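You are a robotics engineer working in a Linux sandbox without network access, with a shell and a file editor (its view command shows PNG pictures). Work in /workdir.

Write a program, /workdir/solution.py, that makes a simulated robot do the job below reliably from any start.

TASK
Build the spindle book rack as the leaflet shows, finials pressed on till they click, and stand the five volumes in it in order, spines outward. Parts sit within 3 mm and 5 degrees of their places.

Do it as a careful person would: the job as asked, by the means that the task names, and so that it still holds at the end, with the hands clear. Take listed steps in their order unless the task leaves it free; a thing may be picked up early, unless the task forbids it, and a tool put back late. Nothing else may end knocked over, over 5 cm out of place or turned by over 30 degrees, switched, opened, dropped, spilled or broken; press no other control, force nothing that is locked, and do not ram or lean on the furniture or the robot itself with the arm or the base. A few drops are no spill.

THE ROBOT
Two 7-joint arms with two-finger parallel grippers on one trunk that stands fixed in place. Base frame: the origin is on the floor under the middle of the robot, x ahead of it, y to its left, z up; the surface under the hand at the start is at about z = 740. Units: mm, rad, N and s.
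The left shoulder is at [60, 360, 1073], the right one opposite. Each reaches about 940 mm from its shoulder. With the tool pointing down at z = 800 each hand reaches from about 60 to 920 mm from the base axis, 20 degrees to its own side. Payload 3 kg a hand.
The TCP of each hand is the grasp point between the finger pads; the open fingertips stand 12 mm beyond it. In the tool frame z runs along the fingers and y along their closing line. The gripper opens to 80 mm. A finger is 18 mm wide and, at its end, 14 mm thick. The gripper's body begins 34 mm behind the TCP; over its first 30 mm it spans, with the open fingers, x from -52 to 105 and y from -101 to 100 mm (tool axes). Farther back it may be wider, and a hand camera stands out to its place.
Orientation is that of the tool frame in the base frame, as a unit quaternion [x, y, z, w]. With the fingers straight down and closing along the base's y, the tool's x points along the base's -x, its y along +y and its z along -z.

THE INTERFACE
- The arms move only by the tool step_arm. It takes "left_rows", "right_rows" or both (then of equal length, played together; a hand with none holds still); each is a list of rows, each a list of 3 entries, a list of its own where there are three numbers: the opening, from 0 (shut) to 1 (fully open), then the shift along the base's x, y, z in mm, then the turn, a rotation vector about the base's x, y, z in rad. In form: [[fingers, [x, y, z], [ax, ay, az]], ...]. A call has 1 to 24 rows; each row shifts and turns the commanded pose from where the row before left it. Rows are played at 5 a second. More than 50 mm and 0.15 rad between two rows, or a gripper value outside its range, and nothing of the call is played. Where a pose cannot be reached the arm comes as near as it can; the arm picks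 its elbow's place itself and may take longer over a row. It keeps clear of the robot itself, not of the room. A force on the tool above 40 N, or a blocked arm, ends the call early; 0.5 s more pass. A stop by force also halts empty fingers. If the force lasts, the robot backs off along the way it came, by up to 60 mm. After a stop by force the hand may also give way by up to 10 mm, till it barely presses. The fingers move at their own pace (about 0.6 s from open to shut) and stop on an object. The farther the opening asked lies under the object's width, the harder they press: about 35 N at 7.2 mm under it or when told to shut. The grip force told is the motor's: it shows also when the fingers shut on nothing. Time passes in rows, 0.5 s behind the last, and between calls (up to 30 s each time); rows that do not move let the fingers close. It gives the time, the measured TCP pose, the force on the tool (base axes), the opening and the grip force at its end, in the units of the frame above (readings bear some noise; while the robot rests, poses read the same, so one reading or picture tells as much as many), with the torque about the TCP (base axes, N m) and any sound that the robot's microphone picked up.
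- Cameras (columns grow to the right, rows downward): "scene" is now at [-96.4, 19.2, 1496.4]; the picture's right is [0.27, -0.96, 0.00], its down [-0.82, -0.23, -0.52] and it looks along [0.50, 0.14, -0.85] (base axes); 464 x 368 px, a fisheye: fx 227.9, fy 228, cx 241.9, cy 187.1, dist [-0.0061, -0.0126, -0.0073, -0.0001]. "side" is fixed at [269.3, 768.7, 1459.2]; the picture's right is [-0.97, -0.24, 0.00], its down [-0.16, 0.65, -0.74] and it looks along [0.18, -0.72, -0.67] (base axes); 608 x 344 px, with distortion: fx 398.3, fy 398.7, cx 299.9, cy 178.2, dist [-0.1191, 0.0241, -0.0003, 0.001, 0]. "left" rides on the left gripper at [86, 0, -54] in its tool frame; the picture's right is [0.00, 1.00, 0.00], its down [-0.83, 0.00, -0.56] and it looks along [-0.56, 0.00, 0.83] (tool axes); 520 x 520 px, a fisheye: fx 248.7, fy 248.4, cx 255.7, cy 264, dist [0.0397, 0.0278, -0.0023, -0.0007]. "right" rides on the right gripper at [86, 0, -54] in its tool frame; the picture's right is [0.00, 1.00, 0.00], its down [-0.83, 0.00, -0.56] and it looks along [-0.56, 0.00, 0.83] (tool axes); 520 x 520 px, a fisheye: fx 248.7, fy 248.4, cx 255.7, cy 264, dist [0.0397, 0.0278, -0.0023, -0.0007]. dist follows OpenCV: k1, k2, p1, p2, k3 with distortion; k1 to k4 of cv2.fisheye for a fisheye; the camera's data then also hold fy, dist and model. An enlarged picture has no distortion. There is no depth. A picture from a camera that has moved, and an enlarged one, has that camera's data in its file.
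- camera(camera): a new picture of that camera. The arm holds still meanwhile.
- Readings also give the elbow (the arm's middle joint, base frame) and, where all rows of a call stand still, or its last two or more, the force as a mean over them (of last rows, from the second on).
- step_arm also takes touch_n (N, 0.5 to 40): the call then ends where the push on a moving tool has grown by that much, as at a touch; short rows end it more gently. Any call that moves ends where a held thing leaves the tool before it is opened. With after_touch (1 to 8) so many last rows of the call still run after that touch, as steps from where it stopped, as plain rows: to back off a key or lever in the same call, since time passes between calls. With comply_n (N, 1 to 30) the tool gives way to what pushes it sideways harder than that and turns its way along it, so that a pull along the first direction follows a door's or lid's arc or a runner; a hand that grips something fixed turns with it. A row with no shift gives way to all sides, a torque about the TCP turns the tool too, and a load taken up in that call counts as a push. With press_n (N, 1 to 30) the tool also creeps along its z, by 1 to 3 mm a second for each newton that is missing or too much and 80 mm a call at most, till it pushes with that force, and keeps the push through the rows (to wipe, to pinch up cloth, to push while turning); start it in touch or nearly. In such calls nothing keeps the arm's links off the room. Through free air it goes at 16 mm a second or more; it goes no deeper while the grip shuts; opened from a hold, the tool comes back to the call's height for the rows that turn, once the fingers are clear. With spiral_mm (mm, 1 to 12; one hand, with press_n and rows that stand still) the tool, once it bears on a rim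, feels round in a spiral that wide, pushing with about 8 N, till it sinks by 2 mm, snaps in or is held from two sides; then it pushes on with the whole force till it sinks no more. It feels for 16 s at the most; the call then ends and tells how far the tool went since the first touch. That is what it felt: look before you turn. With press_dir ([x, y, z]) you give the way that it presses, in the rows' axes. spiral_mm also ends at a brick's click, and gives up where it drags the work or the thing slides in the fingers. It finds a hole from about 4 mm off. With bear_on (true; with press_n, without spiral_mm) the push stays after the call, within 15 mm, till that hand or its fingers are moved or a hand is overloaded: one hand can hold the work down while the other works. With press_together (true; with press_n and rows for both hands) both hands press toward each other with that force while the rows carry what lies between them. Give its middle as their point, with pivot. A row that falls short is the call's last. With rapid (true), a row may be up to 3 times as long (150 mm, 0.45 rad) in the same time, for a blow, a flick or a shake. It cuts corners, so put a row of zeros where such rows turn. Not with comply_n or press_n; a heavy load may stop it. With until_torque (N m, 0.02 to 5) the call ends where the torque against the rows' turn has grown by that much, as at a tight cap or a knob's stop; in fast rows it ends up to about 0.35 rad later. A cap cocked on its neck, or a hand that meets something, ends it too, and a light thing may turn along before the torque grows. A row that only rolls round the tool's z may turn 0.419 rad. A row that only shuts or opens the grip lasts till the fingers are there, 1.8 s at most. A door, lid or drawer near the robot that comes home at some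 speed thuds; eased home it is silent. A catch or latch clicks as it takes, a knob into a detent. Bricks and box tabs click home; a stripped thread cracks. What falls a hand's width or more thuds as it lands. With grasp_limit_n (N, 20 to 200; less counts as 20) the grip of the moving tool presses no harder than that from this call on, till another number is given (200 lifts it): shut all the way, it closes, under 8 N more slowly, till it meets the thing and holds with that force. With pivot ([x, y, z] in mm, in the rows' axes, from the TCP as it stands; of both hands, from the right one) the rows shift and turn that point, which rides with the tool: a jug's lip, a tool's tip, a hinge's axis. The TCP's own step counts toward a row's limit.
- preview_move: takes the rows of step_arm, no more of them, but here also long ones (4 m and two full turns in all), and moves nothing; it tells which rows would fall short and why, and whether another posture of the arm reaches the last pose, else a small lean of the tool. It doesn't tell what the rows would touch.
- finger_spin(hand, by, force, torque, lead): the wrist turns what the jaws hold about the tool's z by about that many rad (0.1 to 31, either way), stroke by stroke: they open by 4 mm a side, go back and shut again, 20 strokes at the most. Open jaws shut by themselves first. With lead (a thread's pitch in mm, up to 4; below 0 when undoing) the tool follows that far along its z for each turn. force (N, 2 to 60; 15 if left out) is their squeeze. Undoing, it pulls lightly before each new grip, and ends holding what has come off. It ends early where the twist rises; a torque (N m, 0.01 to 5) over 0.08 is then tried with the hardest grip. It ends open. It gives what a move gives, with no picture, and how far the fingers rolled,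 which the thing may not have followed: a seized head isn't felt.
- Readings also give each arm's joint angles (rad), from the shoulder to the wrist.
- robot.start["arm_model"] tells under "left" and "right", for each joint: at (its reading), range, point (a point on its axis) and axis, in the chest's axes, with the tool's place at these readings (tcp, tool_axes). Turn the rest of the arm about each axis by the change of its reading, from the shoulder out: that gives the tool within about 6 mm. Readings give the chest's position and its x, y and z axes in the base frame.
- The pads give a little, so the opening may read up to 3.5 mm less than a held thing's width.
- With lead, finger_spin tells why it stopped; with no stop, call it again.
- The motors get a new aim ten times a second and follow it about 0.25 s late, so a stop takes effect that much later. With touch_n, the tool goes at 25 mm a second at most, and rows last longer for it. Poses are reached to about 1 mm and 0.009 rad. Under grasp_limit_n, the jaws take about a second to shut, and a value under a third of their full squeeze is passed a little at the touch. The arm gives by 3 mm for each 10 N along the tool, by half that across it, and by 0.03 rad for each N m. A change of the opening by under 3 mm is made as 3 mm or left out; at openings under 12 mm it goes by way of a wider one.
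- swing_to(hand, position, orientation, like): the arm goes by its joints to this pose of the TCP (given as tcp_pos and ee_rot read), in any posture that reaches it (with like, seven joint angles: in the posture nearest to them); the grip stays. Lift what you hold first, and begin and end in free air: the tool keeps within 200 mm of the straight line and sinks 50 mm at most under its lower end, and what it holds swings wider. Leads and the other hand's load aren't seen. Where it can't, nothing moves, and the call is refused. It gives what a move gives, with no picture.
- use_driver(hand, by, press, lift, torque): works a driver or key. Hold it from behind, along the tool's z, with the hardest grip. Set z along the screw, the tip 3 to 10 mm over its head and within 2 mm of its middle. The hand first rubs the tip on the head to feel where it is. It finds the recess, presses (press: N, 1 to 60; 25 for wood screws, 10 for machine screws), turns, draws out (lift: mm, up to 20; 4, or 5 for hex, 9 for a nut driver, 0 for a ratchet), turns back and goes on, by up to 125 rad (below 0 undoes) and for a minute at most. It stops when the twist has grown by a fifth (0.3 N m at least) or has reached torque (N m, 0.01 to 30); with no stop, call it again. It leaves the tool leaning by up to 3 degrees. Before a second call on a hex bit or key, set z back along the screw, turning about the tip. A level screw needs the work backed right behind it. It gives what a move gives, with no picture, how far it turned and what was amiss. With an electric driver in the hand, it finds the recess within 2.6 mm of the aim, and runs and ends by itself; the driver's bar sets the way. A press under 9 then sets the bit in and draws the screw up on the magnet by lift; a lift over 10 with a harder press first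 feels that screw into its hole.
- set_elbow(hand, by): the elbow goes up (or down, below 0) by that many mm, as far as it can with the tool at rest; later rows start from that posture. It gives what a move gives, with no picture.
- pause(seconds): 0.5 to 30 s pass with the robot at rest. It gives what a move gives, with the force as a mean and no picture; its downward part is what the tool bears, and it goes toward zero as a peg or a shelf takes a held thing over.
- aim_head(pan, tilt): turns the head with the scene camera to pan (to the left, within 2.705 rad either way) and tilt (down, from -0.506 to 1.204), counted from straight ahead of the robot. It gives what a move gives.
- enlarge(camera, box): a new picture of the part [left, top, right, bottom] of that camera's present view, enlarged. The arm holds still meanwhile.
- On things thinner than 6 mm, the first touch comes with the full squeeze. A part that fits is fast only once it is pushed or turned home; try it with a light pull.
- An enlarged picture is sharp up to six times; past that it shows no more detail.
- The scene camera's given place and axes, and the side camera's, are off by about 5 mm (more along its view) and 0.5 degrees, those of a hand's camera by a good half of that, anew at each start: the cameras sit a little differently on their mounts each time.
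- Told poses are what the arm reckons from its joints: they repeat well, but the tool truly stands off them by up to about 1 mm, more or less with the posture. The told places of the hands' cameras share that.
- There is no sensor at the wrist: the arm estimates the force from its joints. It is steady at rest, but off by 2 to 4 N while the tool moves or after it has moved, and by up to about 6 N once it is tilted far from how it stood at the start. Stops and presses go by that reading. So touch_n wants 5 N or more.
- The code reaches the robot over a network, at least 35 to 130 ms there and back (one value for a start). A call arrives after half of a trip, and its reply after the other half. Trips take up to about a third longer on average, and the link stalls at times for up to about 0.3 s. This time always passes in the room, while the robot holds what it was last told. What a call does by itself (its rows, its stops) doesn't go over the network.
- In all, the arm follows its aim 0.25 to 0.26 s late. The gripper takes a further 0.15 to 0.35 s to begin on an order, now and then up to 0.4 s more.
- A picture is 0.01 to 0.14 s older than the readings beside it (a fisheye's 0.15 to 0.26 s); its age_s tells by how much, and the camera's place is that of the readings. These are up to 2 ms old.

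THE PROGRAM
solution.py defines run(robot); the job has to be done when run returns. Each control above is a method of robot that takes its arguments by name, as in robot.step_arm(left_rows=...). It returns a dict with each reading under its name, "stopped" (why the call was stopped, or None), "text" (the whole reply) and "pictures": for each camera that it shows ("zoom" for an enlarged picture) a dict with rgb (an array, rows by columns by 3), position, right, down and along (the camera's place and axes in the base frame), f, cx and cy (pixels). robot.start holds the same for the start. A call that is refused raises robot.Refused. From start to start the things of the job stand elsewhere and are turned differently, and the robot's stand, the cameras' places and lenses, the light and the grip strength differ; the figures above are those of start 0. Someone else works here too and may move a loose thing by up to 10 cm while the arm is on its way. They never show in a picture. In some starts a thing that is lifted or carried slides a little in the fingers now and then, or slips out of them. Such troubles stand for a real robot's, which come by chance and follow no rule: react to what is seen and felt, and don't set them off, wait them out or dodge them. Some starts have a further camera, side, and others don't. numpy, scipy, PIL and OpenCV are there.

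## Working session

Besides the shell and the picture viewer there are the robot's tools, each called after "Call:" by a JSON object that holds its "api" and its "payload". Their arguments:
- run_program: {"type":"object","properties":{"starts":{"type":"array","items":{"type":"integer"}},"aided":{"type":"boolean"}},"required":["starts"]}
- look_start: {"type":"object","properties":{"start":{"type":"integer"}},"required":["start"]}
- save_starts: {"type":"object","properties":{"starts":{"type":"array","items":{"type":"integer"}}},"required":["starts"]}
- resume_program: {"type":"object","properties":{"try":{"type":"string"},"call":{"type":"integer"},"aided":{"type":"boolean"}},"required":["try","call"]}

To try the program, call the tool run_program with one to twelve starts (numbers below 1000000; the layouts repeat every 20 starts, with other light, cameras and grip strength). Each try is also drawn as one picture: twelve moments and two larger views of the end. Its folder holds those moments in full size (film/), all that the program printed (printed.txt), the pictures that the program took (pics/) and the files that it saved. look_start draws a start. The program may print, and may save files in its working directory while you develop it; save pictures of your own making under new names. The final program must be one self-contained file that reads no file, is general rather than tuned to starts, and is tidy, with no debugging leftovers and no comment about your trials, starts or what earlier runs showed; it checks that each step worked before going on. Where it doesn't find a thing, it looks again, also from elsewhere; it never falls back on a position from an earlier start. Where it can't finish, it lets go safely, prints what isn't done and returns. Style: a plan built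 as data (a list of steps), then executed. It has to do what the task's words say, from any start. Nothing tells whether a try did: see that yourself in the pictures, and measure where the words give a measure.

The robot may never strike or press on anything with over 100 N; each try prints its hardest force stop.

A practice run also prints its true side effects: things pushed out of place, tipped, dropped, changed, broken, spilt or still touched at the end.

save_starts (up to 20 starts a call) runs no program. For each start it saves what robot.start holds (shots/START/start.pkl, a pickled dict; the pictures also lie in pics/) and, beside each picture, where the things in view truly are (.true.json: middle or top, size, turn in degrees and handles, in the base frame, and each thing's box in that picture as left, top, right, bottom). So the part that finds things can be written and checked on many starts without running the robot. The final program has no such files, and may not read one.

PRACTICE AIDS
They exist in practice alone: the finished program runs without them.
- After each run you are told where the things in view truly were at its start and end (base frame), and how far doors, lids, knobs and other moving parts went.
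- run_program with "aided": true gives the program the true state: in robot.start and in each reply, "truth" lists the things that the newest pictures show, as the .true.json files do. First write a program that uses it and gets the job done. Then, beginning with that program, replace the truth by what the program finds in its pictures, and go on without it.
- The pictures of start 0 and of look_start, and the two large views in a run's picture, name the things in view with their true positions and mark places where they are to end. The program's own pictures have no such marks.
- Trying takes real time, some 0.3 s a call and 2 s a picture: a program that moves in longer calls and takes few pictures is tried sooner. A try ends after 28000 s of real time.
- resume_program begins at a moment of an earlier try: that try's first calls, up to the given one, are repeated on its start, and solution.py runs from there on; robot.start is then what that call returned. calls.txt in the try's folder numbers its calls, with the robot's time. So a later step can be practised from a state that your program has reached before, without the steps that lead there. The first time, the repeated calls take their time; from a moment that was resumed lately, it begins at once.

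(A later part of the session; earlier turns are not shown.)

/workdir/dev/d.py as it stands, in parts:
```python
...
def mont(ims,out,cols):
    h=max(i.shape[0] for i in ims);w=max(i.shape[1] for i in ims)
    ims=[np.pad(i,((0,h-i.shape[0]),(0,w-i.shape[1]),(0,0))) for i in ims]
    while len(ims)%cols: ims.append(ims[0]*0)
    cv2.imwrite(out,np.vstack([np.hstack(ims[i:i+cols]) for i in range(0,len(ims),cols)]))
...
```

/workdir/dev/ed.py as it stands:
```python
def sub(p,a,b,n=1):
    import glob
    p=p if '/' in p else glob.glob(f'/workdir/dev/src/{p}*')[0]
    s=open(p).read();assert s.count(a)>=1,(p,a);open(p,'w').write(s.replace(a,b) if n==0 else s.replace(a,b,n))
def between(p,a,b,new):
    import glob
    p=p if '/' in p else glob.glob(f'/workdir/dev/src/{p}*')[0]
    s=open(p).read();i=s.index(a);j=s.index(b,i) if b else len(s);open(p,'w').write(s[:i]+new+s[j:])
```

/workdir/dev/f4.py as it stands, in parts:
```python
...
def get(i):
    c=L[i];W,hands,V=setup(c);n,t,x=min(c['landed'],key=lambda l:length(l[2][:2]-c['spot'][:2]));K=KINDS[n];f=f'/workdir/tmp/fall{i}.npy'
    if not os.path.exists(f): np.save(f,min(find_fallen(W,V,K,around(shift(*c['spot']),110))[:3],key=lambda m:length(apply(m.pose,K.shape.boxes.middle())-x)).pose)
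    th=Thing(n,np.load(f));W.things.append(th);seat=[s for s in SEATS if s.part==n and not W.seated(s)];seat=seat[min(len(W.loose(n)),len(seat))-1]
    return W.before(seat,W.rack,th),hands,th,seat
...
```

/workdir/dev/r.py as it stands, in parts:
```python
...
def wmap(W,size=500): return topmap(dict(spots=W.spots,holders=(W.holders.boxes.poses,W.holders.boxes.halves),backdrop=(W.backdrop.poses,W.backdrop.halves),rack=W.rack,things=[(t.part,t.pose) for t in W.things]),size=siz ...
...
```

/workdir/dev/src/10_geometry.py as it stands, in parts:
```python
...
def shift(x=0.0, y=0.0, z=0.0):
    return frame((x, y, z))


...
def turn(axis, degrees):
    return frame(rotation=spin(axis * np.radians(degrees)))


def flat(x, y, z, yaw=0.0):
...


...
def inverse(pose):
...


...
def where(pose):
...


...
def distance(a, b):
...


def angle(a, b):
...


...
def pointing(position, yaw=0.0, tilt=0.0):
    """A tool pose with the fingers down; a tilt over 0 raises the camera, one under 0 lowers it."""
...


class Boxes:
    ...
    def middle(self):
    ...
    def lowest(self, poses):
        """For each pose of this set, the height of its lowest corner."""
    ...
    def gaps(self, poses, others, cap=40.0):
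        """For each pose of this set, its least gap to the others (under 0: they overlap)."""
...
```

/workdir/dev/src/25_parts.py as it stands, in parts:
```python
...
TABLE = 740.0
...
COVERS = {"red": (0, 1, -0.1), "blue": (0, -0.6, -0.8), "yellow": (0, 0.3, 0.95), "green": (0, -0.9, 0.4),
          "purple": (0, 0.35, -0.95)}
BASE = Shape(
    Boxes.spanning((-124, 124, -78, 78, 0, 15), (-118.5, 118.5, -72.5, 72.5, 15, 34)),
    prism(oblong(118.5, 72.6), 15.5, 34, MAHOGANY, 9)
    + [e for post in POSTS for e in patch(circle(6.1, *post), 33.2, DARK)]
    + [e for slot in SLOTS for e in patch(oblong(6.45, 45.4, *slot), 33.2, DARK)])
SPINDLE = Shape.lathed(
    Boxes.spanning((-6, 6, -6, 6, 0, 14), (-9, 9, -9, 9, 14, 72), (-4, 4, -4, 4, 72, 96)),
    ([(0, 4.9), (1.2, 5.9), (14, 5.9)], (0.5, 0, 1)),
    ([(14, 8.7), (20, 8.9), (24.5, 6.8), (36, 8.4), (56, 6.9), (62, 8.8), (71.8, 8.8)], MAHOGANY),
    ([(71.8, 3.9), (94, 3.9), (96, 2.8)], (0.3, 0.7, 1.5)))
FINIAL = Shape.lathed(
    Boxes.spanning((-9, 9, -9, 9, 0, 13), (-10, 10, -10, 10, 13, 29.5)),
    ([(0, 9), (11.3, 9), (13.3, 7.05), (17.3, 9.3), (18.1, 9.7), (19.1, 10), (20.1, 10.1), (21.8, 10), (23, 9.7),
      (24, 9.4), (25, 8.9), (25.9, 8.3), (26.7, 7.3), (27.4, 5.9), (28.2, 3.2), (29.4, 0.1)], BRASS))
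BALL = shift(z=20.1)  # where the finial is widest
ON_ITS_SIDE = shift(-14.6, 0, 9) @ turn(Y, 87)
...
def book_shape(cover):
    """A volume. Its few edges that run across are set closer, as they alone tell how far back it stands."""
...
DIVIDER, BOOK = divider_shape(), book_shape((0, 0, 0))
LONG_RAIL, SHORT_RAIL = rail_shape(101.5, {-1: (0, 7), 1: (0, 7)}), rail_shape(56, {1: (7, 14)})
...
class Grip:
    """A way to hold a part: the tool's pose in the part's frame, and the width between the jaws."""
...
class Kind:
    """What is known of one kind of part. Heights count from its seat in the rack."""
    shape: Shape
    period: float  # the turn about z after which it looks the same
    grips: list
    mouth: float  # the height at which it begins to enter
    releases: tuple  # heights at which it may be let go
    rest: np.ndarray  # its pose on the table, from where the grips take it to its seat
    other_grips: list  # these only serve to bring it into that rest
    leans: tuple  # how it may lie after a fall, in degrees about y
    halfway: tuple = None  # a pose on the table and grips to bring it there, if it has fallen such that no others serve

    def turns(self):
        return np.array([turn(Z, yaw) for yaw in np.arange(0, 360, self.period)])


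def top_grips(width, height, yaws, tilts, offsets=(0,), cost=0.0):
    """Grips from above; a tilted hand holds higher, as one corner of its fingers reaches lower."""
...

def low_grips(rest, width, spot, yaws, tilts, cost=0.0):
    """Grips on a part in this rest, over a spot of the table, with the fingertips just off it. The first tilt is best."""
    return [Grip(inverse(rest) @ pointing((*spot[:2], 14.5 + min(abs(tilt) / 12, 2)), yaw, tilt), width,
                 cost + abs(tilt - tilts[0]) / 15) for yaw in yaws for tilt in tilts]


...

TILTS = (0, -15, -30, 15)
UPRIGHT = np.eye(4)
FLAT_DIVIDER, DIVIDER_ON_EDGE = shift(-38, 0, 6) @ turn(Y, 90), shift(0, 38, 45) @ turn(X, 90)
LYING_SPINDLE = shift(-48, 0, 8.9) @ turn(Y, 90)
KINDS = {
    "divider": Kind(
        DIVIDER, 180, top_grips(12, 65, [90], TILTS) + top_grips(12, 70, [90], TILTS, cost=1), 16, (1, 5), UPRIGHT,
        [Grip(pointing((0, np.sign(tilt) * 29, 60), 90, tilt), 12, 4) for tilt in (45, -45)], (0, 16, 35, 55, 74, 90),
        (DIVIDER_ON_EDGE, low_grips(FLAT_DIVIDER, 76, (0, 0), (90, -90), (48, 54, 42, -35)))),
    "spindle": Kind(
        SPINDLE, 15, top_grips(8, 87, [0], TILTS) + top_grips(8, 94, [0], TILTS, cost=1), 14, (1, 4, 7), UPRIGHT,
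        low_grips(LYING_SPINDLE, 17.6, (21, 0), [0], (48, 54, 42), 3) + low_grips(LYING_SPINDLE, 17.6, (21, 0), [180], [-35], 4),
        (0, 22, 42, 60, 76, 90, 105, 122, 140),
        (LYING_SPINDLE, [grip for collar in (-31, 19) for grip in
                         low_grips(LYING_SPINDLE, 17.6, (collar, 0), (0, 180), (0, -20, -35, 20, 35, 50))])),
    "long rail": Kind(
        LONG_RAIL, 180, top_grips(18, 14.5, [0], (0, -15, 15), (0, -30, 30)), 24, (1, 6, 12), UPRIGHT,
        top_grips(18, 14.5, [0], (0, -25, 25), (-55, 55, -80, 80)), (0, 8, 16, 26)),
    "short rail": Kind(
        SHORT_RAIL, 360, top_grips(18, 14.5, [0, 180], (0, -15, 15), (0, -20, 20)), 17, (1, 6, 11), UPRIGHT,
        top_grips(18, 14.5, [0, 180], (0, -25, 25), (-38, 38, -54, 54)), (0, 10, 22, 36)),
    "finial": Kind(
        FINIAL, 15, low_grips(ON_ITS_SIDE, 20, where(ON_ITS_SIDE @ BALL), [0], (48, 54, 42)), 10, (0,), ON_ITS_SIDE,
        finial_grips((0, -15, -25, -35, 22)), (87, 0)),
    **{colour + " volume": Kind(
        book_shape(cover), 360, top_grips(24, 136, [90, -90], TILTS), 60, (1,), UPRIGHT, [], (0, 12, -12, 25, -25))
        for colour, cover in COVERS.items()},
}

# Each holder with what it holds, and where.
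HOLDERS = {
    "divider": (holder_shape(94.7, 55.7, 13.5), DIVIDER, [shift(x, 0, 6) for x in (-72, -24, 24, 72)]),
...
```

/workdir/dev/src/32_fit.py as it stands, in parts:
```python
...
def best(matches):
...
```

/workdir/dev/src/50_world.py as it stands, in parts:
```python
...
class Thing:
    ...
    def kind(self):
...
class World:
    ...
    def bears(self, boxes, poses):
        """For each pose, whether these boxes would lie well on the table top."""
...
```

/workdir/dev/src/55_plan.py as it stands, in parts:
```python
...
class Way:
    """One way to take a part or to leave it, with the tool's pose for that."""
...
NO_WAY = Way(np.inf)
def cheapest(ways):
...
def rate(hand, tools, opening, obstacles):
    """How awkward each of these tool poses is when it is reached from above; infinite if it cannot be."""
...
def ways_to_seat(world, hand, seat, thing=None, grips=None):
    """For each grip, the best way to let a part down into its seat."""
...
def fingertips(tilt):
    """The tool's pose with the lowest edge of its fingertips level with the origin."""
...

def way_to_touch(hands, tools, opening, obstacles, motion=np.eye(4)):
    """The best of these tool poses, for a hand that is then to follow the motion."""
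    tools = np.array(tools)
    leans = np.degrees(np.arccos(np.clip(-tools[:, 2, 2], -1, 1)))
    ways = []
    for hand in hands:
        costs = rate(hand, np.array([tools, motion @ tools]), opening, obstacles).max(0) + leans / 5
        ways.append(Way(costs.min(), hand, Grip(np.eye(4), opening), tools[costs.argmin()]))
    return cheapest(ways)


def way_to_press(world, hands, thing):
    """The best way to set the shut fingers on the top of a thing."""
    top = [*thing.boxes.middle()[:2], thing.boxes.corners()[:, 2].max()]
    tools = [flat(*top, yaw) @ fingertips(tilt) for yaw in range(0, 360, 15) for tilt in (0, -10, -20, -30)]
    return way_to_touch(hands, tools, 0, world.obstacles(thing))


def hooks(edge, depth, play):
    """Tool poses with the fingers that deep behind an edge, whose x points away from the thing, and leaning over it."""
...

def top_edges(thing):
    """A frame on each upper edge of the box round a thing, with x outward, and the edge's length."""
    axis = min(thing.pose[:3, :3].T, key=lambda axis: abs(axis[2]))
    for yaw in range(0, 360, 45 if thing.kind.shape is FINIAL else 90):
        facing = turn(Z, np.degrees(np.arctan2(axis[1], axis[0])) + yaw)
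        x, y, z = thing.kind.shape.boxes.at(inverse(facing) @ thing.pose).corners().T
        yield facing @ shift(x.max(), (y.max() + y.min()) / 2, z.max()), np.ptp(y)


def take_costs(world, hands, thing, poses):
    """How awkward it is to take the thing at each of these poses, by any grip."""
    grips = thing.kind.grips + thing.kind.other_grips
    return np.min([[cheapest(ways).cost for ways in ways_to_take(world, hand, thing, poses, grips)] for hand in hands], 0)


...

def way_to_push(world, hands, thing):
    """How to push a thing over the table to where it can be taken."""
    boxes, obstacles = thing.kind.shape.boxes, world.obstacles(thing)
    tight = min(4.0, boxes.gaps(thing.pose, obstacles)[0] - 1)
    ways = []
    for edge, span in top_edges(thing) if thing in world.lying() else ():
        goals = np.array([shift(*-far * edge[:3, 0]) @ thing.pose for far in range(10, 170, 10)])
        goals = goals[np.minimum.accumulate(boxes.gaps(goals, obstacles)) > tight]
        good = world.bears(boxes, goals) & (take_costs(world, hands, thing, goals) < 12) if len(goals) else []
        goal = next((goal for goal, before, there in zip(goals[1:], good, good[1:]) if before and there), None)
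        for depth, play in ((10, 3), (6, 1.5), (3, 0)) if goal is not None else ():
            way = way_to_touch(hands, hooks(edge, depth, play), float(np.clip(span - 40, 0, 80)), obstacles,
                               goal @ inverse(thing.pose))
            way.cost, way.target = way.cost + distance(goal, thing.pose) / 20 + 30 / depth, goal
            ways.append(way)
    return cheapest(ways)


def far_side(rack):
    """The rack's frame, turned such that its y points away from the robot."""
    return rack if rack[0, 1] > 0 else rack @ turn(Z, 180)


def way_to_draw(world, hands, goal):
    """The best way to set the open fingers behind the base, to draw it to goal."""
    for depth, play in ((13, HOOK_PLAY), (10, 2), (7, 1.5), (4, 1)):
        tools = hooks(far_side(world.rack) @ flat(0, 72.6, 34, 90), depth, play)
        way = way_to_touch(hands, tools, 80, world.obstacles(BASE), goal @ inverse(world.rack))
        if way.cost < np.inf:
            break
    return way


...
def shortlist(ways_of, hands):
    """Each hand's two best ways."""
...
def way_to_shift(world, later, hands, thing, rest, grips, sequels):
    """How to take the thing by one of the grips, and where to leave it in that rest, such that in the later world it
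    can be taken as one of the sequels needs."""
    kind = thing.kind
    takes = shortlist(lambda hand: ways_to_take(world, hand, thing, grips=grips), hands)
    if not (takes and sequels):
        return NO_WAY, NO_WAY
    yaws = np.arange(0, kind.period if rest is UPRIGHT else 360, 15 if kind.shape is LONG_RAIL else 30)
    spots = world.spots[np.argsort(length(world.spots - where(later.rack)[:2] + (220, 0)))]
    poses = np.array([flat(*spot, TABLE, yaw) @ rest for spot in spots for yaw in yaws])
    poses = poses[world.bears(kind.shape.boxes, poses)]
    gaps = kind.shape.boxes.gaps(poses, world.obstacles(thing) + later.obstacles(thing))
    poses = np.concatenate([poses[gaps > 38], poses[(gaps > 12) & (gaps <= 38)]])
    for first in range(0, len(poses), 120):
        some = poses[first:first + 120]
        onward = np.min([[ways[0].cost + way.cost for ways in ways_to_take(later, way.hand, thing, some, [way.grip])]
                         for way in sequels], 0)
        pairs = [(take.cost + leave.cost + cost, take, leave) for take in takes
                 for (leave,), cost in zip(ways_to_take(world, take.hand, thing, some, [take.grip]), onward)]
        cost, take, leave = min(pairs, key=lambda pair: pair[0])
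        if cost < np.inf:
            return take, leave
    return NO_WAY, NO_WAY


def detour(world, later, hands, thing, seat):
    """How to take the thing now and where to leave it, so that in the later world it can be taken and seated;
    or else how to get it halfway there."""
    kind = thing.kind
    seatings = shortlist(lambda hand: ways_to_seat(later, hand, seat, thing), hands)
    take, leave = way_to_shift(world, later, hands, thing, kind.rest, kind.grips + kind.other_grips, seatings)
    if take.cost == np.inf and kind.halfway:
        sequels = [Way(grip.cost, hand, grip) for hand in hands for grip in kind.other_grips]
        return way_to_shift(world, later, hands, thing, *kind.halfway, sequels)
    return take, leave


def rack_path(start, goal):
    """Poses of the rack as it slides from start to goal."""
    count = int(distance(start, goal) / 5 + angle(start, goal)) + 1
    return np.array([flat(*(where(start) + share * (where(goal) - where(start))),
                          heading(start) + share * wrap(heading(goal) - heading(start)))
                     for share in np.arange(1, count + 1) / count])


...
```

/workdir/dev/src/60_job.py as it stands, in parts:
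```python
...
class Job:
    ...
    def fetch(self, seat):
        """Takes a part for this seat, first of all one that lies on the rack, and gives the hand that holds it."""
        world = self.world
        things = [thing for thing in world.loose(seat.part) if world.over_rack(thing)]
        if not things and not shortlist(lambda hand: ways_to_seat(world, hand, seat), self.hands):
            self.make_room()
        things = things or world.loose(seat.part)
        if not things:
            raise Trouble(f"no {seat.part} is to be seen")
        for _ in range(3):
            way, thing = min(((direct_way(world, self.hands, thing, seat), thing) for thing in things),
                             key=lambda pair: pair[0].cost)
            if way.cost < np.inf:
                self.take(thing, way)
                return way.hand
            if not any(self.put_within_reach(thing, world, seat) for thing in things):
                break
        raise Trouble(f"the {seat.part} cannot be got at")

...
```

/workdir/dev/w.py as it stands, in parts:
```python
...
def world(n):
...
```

```bash
cd /workdir/dev; cat > /tmp/e.py <<'E'
from ed import *
between('25','    rest: np.ndarray  # its pose','    def turns','''    leans: tuple  # how it may lie after a fall, in degrees about y
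    stages: list  # poses on the table, with grips to bring it there: the grips above, or those of the stage before, go on

    def __post_init__(self):
        self.rest, grips = self.stages[0]
        self.stages[0] = self.rest, self.grips + grips

''')
between('25','KINDS = {','# Each holder with','''KINDS = {
    "divider": Kind(
        DIVIDER, 180, top_grips(12, 65, [90], TILTS) + top_grips(12, 70, [90], TILTS, cost=1), 16, (1, 5), (0, 16, 35, 55, 74, 90),
        [(UPRIGHT, [Grip(pointing((0, np.sign(tilt) * 29, 60), 90, tilt), 12, 4) for tilt in (45, -45)]),
         (DIVIDER_ON_EDGE, low_grips(FLAT_DIVIDER, 76, [(0, 0)], (90, -90), (48, 54, 42, -35))),
         (FLAT_DIVIDER, low_grips(FLAT_DIVIDER, 76, [(0, 0), (0, 20), (0, -20)], (90, -90), (0, -20, 20)))]),
    "spindle": Kind(
        SPINDLE, 15, top_grips(8, 87, [0], TILTS) + top_grips(8, 94, [0], TILTS, cost=1), 14, (1, 4, 7),
        (0, 22, 42, 60, 76, 90, 105, 122, 140),
        [(UPRIGHT, low_grips(LYING_SPINDLE, 17.6, [(21, 0)], [0], (48, 54, 42), 3)
          + low_grips(LYING_SPINDLE, 17.6, [(21, 0)], [180], [-35], 4)),
         (LYING_SPINDLE, low_grips(LYING_SPINDLE, 17.6, [(-31, 0), (19, 0)], (0, 180), (0, -20, -35, 20, 35, 50)))]),
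    "long rail": Kind(
        LONG_RAIL, 180, top_grips(18, 14.5, [0], (0, -15, 15), (0, -30, 30)), 24, (1, 6, 12), (0, 8, 16, 26),
        [(UPRIGHT, top_grips(18, 14.5, [0], (0, -25, 25), (-55, 55, -80, 80)))]),
    "short rail": Kind(
        SHORT_RAIL, 360, top_grips(18, 14.5, [0, 180], (0, -15, 15), (0, -20, 20)), 17, (1, 6, 11), (0, 10, 22, 36),
        [(UPRIGHT, top_grips(18, 14.5, [0, 180], (0, -25, 25), (-38, 38, -54, 54)))]),
    "finial": Kind(
        FINIAL, 15, low_grips(ON_ITS_SIDE, 20, [where(ON_ITS_SIDE @ BALL)], [0], (48, 54, 42)), 10, (0,), (87, 0),
        [(ON_ITS_SIDE, finial_grips((0, -15, -25, -35, 22)))]),
    **{colour + " volume": Kind(
        book_shape(cover), 360, top_grips(24, 136, [90, -90], TILTS) + top_grips(24, 141, [90, -90], TILTS, cost=1.5), 60, (1,),
        (0, 12, -12, 25, -25), [(UPRIGHT, [])]) for colour, cover in COVERS.items()},
}

''')
between('25','def low_grips','TILTS = (0','''def low_grips(rest, width, spots, yaws, tilts, cost=0.0):
    """Grips on a part in this rest, over spots of the table, with the fingertips just off it. The first tilt is best."""
    return [Grip(inverse(rest) @ pointing((*spot[:2], 14.5 + min(abs(tilt) / 12, 2)), yaw, tilt), width,
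                 cost + abs(tilt - tilts[0]) / 15) for spot in spots for yaw in yaws for tilt in tilts]


def finial_grips(tilts):
    """Grips on a lying finial from all sides: on its ball, keeping off the collar, or from its ball to its foot."""
    grips, centre = [], where(ON_ITS_SIDE @ BALL)
    for skew in np.linspace(-45, 45, 13):
        along = turn(Z, skew)[:3, 0]
        grips += low_grips(ON_ITS_SIDE, 20, [centre + along * abs(skew) / 9], (skew, skew + 180), tilts, abs(skew) / 10)
        ball, foot = centre + 9.7 * along, where(ON_ITS_SIDE) - 9 * np.sign(skew) * Y
        grips += low_grips(ON_ITS_SIDE, round((ball - foot) @ along), [(ball + foot) / 2], (skew - 90, skew + 90), tilts, 4)
    return grips


''')
sub('55','''    grips = thing.kind.grips + thing.kind.other_grips
''','''    grips = [grip for _, grips in thing.kind.stages for grip in grips]
''')
between('55','def detour(','def rack_path','''def detour(world, later, hands, thing, seat):
    """How to take the thing now and where to leave it, so that in the later world it can be taken and seated;
    or else how to get it a stage nearer to that."""
    sequels = shortlist(lambda hand: ways_to_seat(later, hand, seat, thing), hands)
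    for rest, grips in thing.kind.stages if sequels else ():
        take, leave = way_to_shift(world, later, hands, thing, rest, grips, sequels)
        if take.cost < np.inf:
            return take, leave
        sequels = [Way(grip.cost, hand, grip) for hand in hands for grip in grips]
    return NO_WAY, NO_WAY


''')
sub('55','    if not (takes and sequels):\n','    if not takes:\n')
between('55','def way_to_push','def far_side','''def way_to_push(world, hands, thing):
    """How to push a thing over the table, or off what it lies on, to where it can be taken."""
    boxes, obstacles = thing.kind.shape.boxes, world.obstacles(thing)
    tight = min(4.0, boxes.gaps(thing.pose, obstacles)[0] - 2)
    fall = shift(z=min(0.0, TABLE - boxes.lowest(thing.pose)))
    ways = []
    for edge, span in top_edges(thing):
        goals = np.array([shift(*-far * edge[:3, 0]) @ thing.pose for far in range(10, 230, 10)])
        goals = goals[np.minimum.accumulate(boxes.gaps(goals, obstacles)) > tight]
        goals = goals[boxes.gaps(fall @ goals, obstacles) > -1]
        good = world.bears(boxes, goals) & (take_costs(world, hands, thing, fall @ goals) < 12) if len(goals) else []
        goal = next((goal for goal, before, there in zip(goals[1:], good, good[1:]) if before and there), None)
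        for depth, play in ((10, 3), (6, 1.5), (3, 0)) if goal is not None else ():
            motion = goal @ inverse(thing.pose)
            for way in (way_to_touch(hands, hooks(edge, depth, play), float(np.clip(span - 40, 0, 80)), obstacles, motion),
                        way_to_touch(hands, prods(edge, depth, play), 0, obstacles, motion)):
                way.cost, way.target = way.cost + distance(goal, thing.pose) / 20 + 30 / depth, goal
                ways.append(way)
    return cheapest(ways)


''')
sub('55','''def top_edges(''','''def prods(edge, depth, play):
    """Tool poses with the back of one shut finger that deep behind such an edge."""
    return [edge @ flat(play + 14.5, 0, -depth, yaw) @ fingertips(tilt) for yaw in (90, -90) for tilt in range(-30, 41, 10)]


def top_edges(''')
sub('55','''    for hand in hands:
        costs = rate(hand, np.array([tools, motion @ tools]), opening, obstacles).max(0) + leans / 5''','''    path = [shift(*share * where(motion)) @ tools for share in (0, 0.25, 0.5, 0.75)] if angle(motion, UPRIGHT) < 0.1 else [tools]
    for hand in hands:
        costs = rate(hand, np.array([*path, motion @ tools]), opening, obstacles).max(0) + leans / 5''')
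sub('60','''        for _ in range(3):
            way, thing = min(''','''        for _ in range(5):
            way, thing = min(''')
E
python3 - < /tmp/e.py; time python3 f4.py 6 22 26 32 110 116 119 120
```

```text
6 | STUCK
22 | cl0.5 push
26 | STUCK
32 | STUCK
110 | STUCK
116 | STUCK
119 | cl2 detour 6 w76 to t90
120 | cl-1 detour 11 w17.6 to t90
real	0m15.298s
user	0m22.173s
sys	0m0.502s
```

```bash
cd /workdir/dev; cat > /tmp/e.py <<'E'
from ed import *
between('55','def way_to_touch','def way_to_press','''def way_to_touch(hands, tools, opening, obstacles, motions=()):
    """The best of these tool poses, for a hand that is then to be moved by each of the motions."""
    tools = np.array(tools)
    leans = np.degrees(np.arccos(np.clip(-tools[:, 2, 2], -1, 1)))
    ways = []
    for hand in hands:
        costs = rate(hand, np.array([tools, *(motion @ tools for motion in motions)]), opening, obstacles).max(0) + leans / 5
        ways.append(Way(costs.min(), hand, Grip(np.eye(4), opening), tools[costs.argmin()]))
    return cheapest(ways)


''')
sub('55','''            motion = goal @ inverse(thing.pose)
            for way in (way_to_touch(hands, hooks(edge, depth, play), float(np.clip(span - 40, 0, 80)), obstacles, motion),
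                        way_to_touch(hands, prods(edge, depth, play), 0, obstacles, motion)):
''','''            motions = [shift(*share * (where(goal) - where(thing.pose))) for share in (0.25, 0.5, 0.75, 1)]
            for tools, opening in ((hooks(edge, depth, play), float(np.clip(span - 40, 0, 80))), (prods(edge, depth, play), 0)):
                way = way_to_touch(hands, tools, opening, obstacles, motions)
''')
sub('55','world.obstacles(BASE), goal @ inverse(world.rack))','world.obstacles(BASE), [goal @ inverse(world.rack)])')
E
python3 - < /tmp/e.py; cat > /tmp/a.py <<'E'
from f4 import *
ims=[]
for i in (6,110,26,32,116):
    W,hands,th,seat=get(i);boxes=th.kind.shape.boxes;obst=W.obstacles(th)
    for h in hands:h.clearance=-1
    print(i,ps(th.pose),'gap',boxes.gaps(th.pose,obst).round(1),'toleaf',(W.leaflet[0,3]-th.boxes.middle()[0]).round())
    tight=min(4.0, boxes.gaps(th.pose, obst)[0] - 2);fall=shift(z=min(0.0, TABLE - boxes.lowest(th.pose)))
    for edge,span in top_edges(th):
        goals=np.array([shift(*-far*edge[:3,0])@th.pose for far in range(10,230,10)]);goals=goals[np.minimum.accumulate(boxes.gaps(goals,obst))>tight];n=len(goals)
        goals=goals[boxes.gaps(fall@goals,obst)>-1]
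        print('  dir',(-edge[:2,0]).round(1),n,len(goals),take_costs(W,hands,th,fall@goals).round() if len(goals) else '',[round(way_to_touch(hands,f(edge,3,0),0,obst).cost) if way_to_touch(hands,f(edge,3,0),0,obst).cost<99 else '-' for f in(hooks,prods)])
    im=wmap(W,900);ims.append(cv2.resize(im,(510,352),interpolation=cv2.INTER_AREA))
mont(ims,'/workdir/tmp/o.png',3)
E
python3 - < /tmp/a.py
```

```text
6 (579.5,-56.8,750.2|102.4) gap [0.6] toleaf 95.0
  dir [-1.  -0.2] 0 0  [12, '-']
  dir [ 0.2 -1. ] 5 5 [inf inf inf inf inf] ['-', '-']
  dir [1.  0.2] 1 1 [inf] [6, 6]
  dir [-0.2  1. ] 0 0  ['-', 9]
110 (546.2,-94.0,759.2|94.4) gap [1.5] toleaf 88.0
  dir [-1.  0.] 0 0  ['-', 11]
  dir [-0. -1.] 12 12 [inf inf inf inf inf inf inf inf inf inf inf  6.] [12, 12]
  dir [ 1. -0.] 1 1 [inf] ['-', 2]
  dir [0. 1.] 3 3 [inf inf inf] [2, 2]
26 (521.0,-81.6,758.4|90.9) gap [-1.6] toleaf 162.0
  dir [ 1. -0.] 5 0  [1, 1]
  dir [0. 1.] 0 0  [2, 1]
  dir [-1.  0.] 22 7 [inf inf inf inf inf inf inf] [2, 3]
  dir [-0. -1.] 22 2 [inf inf] [3, '-']
32 (634.3,1.5,746.1|-95.4) gap [2.2] toleaf 53.0
  dir [-1.   0.1] 0 0  [7, '-']
  dir [-0.1 -1. ] 1 1 [inf] ['-', '-']
  dir [ 1.  -0.1] 4 4 [inf inf inf inf] ['-', '-']
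  dir [0.1 1. ] 13 13 [inf inf inf inf inf inf inf inf inf inf inf inf inf] ['-', 10]
116 (579.6,15.7,792.7|-134.7) gap [-3.7] toleaf 73.0
  dir [ 0.7 -0.7] 6 0  ['-', '-']
  dir [0.7 0.7] 7 0  [15, 5]
  dir [-0.7  0.7] 1 0  [8, 11]
  dir [-0.7 -0.7] 22 5 [7. 9. 5. 1. 1.] ['-', '-']
```

View /workdir/tmp/o.png

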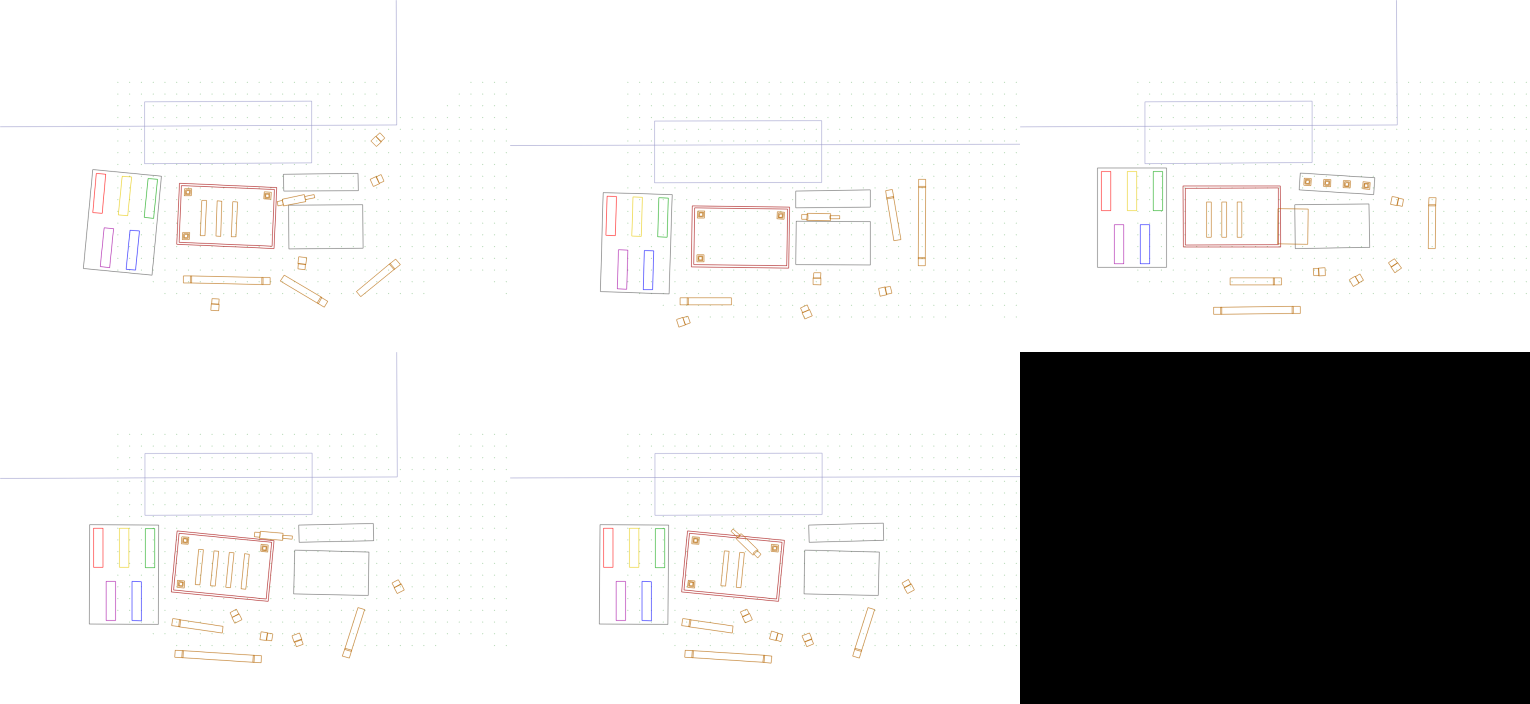

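```bash
cd /workdir && ls dev dev/src && wc -l dev/src/* && cat dev/build.sh && cat dev/t_main.py dev/t_go.py dev/t_drop.py dev/dbg.py
```

```text
dev:
build.sh
d.py
dbg.py
dry.py
dry2.sh
ed.py
f1.py
f2.py
f3.py
f4.py
fall.py
k.py
lg.sh
m.py
r.py
res.py
resume.py
slips.py
sm.sh
src
stats.py
sv.py
t_collect.py
t_drop.py
t_go.py
t_main.py
t_survey.py
t_x.py
tb.py
u.py
w.py
x0.py
x1.py

dev/src:
10_geometry.py
20_shapes.py
25_parts.py
30_view.py
32_fit.py
34_scan.py
40_arm.py
45_hand.py
50_world.py
52_survey.py
55_plan.py
60_job.py
70_run.py
   163 dev/src/10_geometry.py
   139 dev/src/20_shapes.py
   205 dev/src/25_parts.py
    56 dev/src/30_view.py
   122 dev/src/32_fit.py
    57 dev/src/34_scan.py
   106 dev/src/40_arm.py
   145 dev/src/45_hand.py
   104 dev/src/50_world.py
   181 dev/src/52_survey.py
   306 dev/src/55_plan.py
   535 dev/src/60_job.py
    23 dev/src/70_run.py
  2142 total
#!/bin/bash
# build.sh [tail files]: sources + optional dev tail -> solution.py
cd /workdir; cat dev/src/*.py "$@" > solution.py; python3 -m py_compile solution.py && wc -l solution.py

# ---- dev main
import base64,zlib
def dump_state(job):
    W=job.world
    return dict(call=NC[0],rack=W.rack,leaflet=W.leaflet,things=[(t.part,t.pose,SEATS.index(t.seat) if t.seat else None) for t in W.things],spots=W.spots,
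      holders=[(b.poses,b.halves) for b in (W.holders.boxes,W.holders.cores)],hedges=W.holders.edges,backdrop=(W.backdrop.poses,W.backdrop.halves),
      hands=[dict(mount=h.mount,width=h.width,opening=h.opening,held=h.held,load=W.things.index(h.load) if h.load else None) for h in job.hands],
      extra={k:v for k,v in W.__dict__.items() if k not in('rack','leaflet','things','spots','holders','backdrop','lost')})
def slim(st):
    st={k:v for k,v in st.items() if k not in('text','truth')};st['pictures']={k:{**p,'rgb':np.zeros_like(p['rgb'])} for k,p in st['pictures'].items()};return st
def restore(job,s):
    W=job.world;W.rack=s['rack'];W.leaflet=s['leaflet'];W.spots=s['spots'];W.backdrop=Boxes(*s['backdrop']);W.__dict__.update(s['extra'])
    W.holders=Shape(Boxes(*s['holders'][0]),s['hedges'],cores=Boxes(*s['holders'][1]))
    W.things=[Thing(p,P,None if k is None else SEATS[k]) for p,P,k in s['things']]
    for h,d in zip(job.hands,s['hands']):
        h.width=d.get('width',0);h.mount,h.opening,h.held=d['mount'],d['opening'],d['held'];h.load=None if d['load'] is None else W.things[d['load']]
    NC[0]=s['call']
def short(a):
    if isinstance(a,(Hand,Seat)):return a.name
    if isinstance(a,Thing):return a.part+ps(a.pose)
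    if isinstance(a,Way):
        if a.hand is None:return 'NOWAY'
        _,yaw,lean=a.hand.kinematics.split(a.tool);return f'Way[{a.hand.name} c{a.cost:.1f} {where(a.tool).round().tolist()} yaw{yaw:.0f} lean{np.degrees(lean).round().tolist()[:2]} rel{a.release}]'
    if isinstance(a,np.ndarray) and a.shape==(4,4):return ps(a)
    if isinstance(a,Match):return f'M{ps(a.pose)} s{a.support:.2f}'
    if isinstance(a,(float,np.floating)):return f'{a:.2f}'
    if isinstance(a,(int,str,bool,np.bool_)) or a is None:return str(a)
    if isinstance(a,tuple):return '('+','.join(map(short,a))+')'
    if isinstance(a,list) and a and isinstance(a[0],Match):return ' '.join(short(m)+f't{np.degrees(np.arccos(m.pose[2,2])):.0f}' for m in a[:3])
    return '.'
DEPTH=[0];VS=[];FITS=[];STATES=[]
def trace(owner,name,after=None):
    f=getattr(owner,name) if owner else globals()[name]
    def g(*a,**k):
        log(' '*DEPTH[0]+f'#{NC[0]} {name}',*[short(x) for x in a if short(x)!='.']);DEPTH[0]+=1;t=time.process_time()
        try: r=f(*a,**k)
        except Trouble as e: log(' '*DEPTH[0]+f'!! {e}');raise
        finally: DEPTH[0]-=1
        t=time.process_time()-t
        if r is not None or after: log(' '*DEPTH[0]+f' ->',short(r),after(r,*a) if after else '',f'({t:.0f}s)' if t>3 and not owner else '')
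        return r
    setattr(owner,name,g) if owner else globals().__setitem__(name,g)
def instrument():
    _look=Hand.look
    def look(self,points=None):
        v=_look(self,points);VS.append(dict(pic={**v.lens,'rgb':None},pose=v.pose,bp=v.blinds.poses,bh=v.blinds.halves,call=v.call,tool=v.tool,gap=self.gap,hand=self.name,png=cv2.imencode('.jpg',v.lens['rgb'],[1,97])[1].tobytes()));return v
    Hand.look=look
    _play=Hand.play
    def play(self,poses,**o):
        a0=self.angles;r=_play(self,poses,**o)
        if poses and not r and (distance(self.pose,poses[-1])>4 or angle(self.pose,poses[-1])>2.5) and not o:
            log(f'   #{NC[0]} OFF',self.name,d6(poses[-1],self.pose),'q',[round(float(x),2) for x in self.angles],'plan',[round(float(x),2) for x in self.kinematics.solve(poses[-1])[0][0]],self.reply['text'][:150].replace('\n',' '))
        return r
    Hand.play=play
    def wrapq(n):
        f=getattr(Hand,n)
        def g(self):
            a=self.angles;P=self.pose;f(self);log(f'   #{NC[0]} {n}',self.name,ps(P),'q',a.round(1).tolist()[:3],'->',self.angles.round(1).tolist()[:3],'plan',self.posture().round(1).tolist()[:3],f'{distance(P,self.pose):.1f}')
        setattr(Hand,n,g)
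    wrapq('lift_elbow');wrapq('swing_back')
    _vi=View.__init__
    def vi(self,*a):_vi(self,*a);self.call=NC[0]
    View.__init__=vi
    _fit=fit;_best=best
    def fit2(shape,pose,views,spread,screens=Boxes()):
        m=_fit(shape,pose,views,spread,screens);m.rec=(shape,pose,views,screens)
        if sys._getframe(1).f_code.co_name not in('<genexpr>','<listcomp>','measure_load','refit','match_fallen','match_resting'): note(m,sys._getframe(1).f_code.co_name)
        return m
    def best2(ms):
        m=_best(ms)
        if hasattr(m,'rec'):note(m,sys._getframe(1).f_code.co_name)
        return m
    def note(m,who):
        shape,pose,views,screens=m.rec
        if len(views)<3 or who in('measure_pin','measure_rack','search'): log(' '*DEPTH[0]+f'{who[-7:]} @{views[-1].call} s{m.support:.2f}',d6(pose,m.pose))
        v=views[-1];e=moved(shape.outline(apply(inverse(m.pose),v.eye)),m.pose);e=e[v.covers(e[:,0])&~(v.blinds+screens).hide(e[:,0],v.eye)]
        FITS.append((v.call,who,m.support,v.project(e[:,0]).astype(np.float32),e[:,5].any(1)))
    _mr=match_resting
    def match_resting2(shape,pose,views,screens):
        m=_mr(shape,pose,views,screens);m.rec=(shape,pose,views,screens);note(m,'resting');return m
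    globals()['match_resting']=match_resting2
    _mf=match_fallen
    def match_fallen2(shape,pose,views,screens,*a):
        m=_mf(shape,pose,views,screens,*a);m.rec=(shape,pose,views,screens);return m
    globals()['match_fallen']=match_fallen2
    _rf=refit
    def refit2(shape,pose,views,spread,starts,screens=Boxes()):
        m=_rf(shape,pose,views,spread,starts,screens)
        if sys._getframe(1).f_code.co_name!='measure_load':m.rec=(shape,pose,views,screens);note(m,'inspect')
        return m
    globals()['refit']=refit2
    globals()['fit']=fit2;globals()['best']=best2
    def tdiff(name,shape,P):
        c=(shape.boxes.at(P).corners().max(0)+shape.boxes.at(P).corners().min(0))/2
        ts=[t for t in TRUTH[0] or [] if t['name']==name]
        if not ts:return ''
        t=min(ts,key=lambda t:length(t['centre']-c))
        return f"T{(t['centre']-c).round(1).tolist()} y{wrap(t['yaw']-heading(P),90):.0f} t{t['tilt']}"
    def after(owner,name,g):
        f=getattr(owner,name)
        def h(*a,**k):
            r=f(*a,**k);x=g(*a)
            if x:LOG.seek(LOG.tell()-1);log('',x)
            return r
        setattr(owner,name,h)
    _ml=Hand.measure_load
    def ml(h,v):
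        old=h.held;_ml(h,v);shape=h.load.kind.shape
        m=_fit(shape,h.load_pose(),[v],(.01,)*6);m.rec=(shape,h.pose@old,[v],Boxes());note(m,'load')
    Hand.measure_load=ml
    after(Hand,'measure_load',lambda h,*a:tdiff(h.load.part,h.load.kind.shape,h.load_pose()))
    after(Job,'measure_rack',lambda j,*a:tdiff('rack base',BASE,j.world.rack))
    after(Job,'inspect',lambda j,h,seat:tdiff(seat.part,KINDS[seat.part].shape,j.world.rack@seat.pose))
    for n in TRACED:
        if hasattr(Job,n):trace(Job,n,(lambda r,job,hand,*a:f'F{hand.force.round(1).tolist()} gap{hand.gap}') if n in('insert','shelve','push_on') else (lambda r,job,th,way,*a:f'gap{way.hand.gap}') if n=='grasp' else None)
        elif n in globals():trace(None,n)
TRACED='press shelve set_down push_on survey draw_rack make_room install relocate grasp bring aim insert inspect watch_rack roomy_pose detour press_home recover search find_fallen look_round check slide push tamp'.split()
def begin(robot):
    instrument();spy=Spy(robot);R=globals().get('RESUME')
    if R:
        R=pickle.loads(zlib.decompress(base64.b64decode(R)));now=spy.start;spy.start=R['start']
    job=Job(spy)
    if R:
        restore(job,R['state'])
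        for h in job.hands:h.read(now)
    return job
def mark(job,name):
    if job.world.rack is not None: STATES.append((name,dump_state(job)))
def finish(job):
    mark(job,'end')
    vs=VS
    pickle.dump(dict(views=vs,fits=FITS,states=STATES,start=slim(job.robot.start)),open('rec.pkl','wb'))
def verdict(job):
    T=job.robot.camera(camera='scene').get('truth') or [];b=[t for t in T if t['name']=='rack base']
    if not b:return
    B=flat(*b[0]['centre'][:2],TABLE,heading(job.world.rack)+wrap(b[0]['yaw']-heading(job.world.rack),180));out=[]
    for s in SEATS:
        c=apply(B@s.pose,KINDS[s.part].shape.boxes.middle())+(B[:3,1]*-.7 if s in VOLUME_SEATS else 0);ts=[t for t in T if t['name']==s.part]
        if ts:
            t=min(ts,key=lambda t:length(t['centre']-c));e=length(t['centre']-c)
            log('FINAL',s.name,(B[:3,:3].T@(t['centre']-c)).round(1).tolist(),t['tilt'])
            if e>2.8 or t['tilt']>2:out.append(f"{s.name}:{(B[:3,:3].T@(t['centre']-c)).round(1).tolist()}t{t['tilt']}")
    import resource
    print('off:',*out[:4],len(out),'clicks',sum(h.clicks for h in job.hands),resource.getrusage(0).ru_maxrss//1024,'MB')

def run(robot):
    job=begin(robot);t=time.time()
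    steps=[('survey',Job.survey),('room',Job.make_room)]+[(s.name,Job.install,s) for s in SEATS]+[('withdraw',Job.withdraw)]
    try:
        for name,*f in steps:
            if name==globals().get('UNTIL'):break
            if globals().get('FROM') and name!=FROM and not STATES: continue
            mark(job,name);job.attempt(*f)
    except Exception: log(traceback.format_exc());print(name,traceback.format_exc().split('\n')[-2][-70:])
    finish(job);verdict(job)
# dev: lets parts go on their way, to see how they land
DROP={}
def dropper(job):
    _play=Hand.play
    def play(h,poses,**o):
        if h.load and DROP.get('at') is not None and len(poses)>8 and not o and sys._getframe(1).f_code.co_name=='move':
            k=max(3,int(DROP.pop('at')*len(poses)));k0=max(0,k-20)
            if k0:_play(h,poses[:k0])
            rows=h.rows(poses[k0:k+2]);R=rows[h.name+'_rows']
            for r in R[max(0,k-k0-2):]:r[0]=min(1,(h.width+5)/80)
            P=h.load.kind.shape.boxes.at(poses[k-1]@h.held).middle();h.read(h.robot.step_arm(**rows));h.opening=0;h.play([h.pose]);h.robot.pause(seconds=1.5)
            T=h.robot.camera(camera='scene').get('truth') or [];ts=[t for t in T if t['name']==h.load.part]
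            t=min(ts,key=lambda t:length(np.subtract(t['centre'],P)[:2])) if ts else None
            log('DROPPED',h.load.part,'row',k,'of',len(poses),'over',P.round(),'' if t is None else f"NEAR {t['centre']} t{t['tilt']} {t['foot_top_z']}");return 'dropped'
        return _play(h,poses,**o)
    Hand.play=play

# ---- dev instrumentation
import pickle,time,traceback,sys
np.set_printoptions(precision=1,suppress=True,linewidth=170)
LOG=open('log.txt','w')
def log(*a): print(*a,file=LOG,flush=True)
def ps(P): return f'({P[0,3]:.1f},{P[1,3]:.1f},{P[2,3]:.1f}|{heading(P):.1f})'
def d6(A,B):
    E=inverse(A)@B;return f'd{where(E).round(1).tolist()} r{np.degrees(rotvec(E[:3,:3])).round(1).tolist()}'
NC=[0];TRUTH=[None]
class Spy:
    def __init__(s,r): s.r=r;s.start=r.start;s.Refused=r.Refused
    def __getattr__(s,k):
        f=getattr(s.r,k)
        def g(**kw):
            NC[0]+=1;r=f(**kw)
            if r.get('truth'):TRUTH[0]=r['truth']
            for p in (r.get('pictures') or {}).values(): p['call']=NC[0]
            opts={a:b for a,b in kw.items() if not a.endswith('rows') and a not in('box','camera')}
            if r.get('stopped') or 'heard' in r['text'] or 'press_n' in kw: log(f'   #{NC[0]}',k,opts,'STOP',r.get('stopped'),'SOUND',r.get('heard'),r['text'][r['text'].find('heard'):][:40] if 'heard' in r['text'] else '')
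            return r
        return g
```

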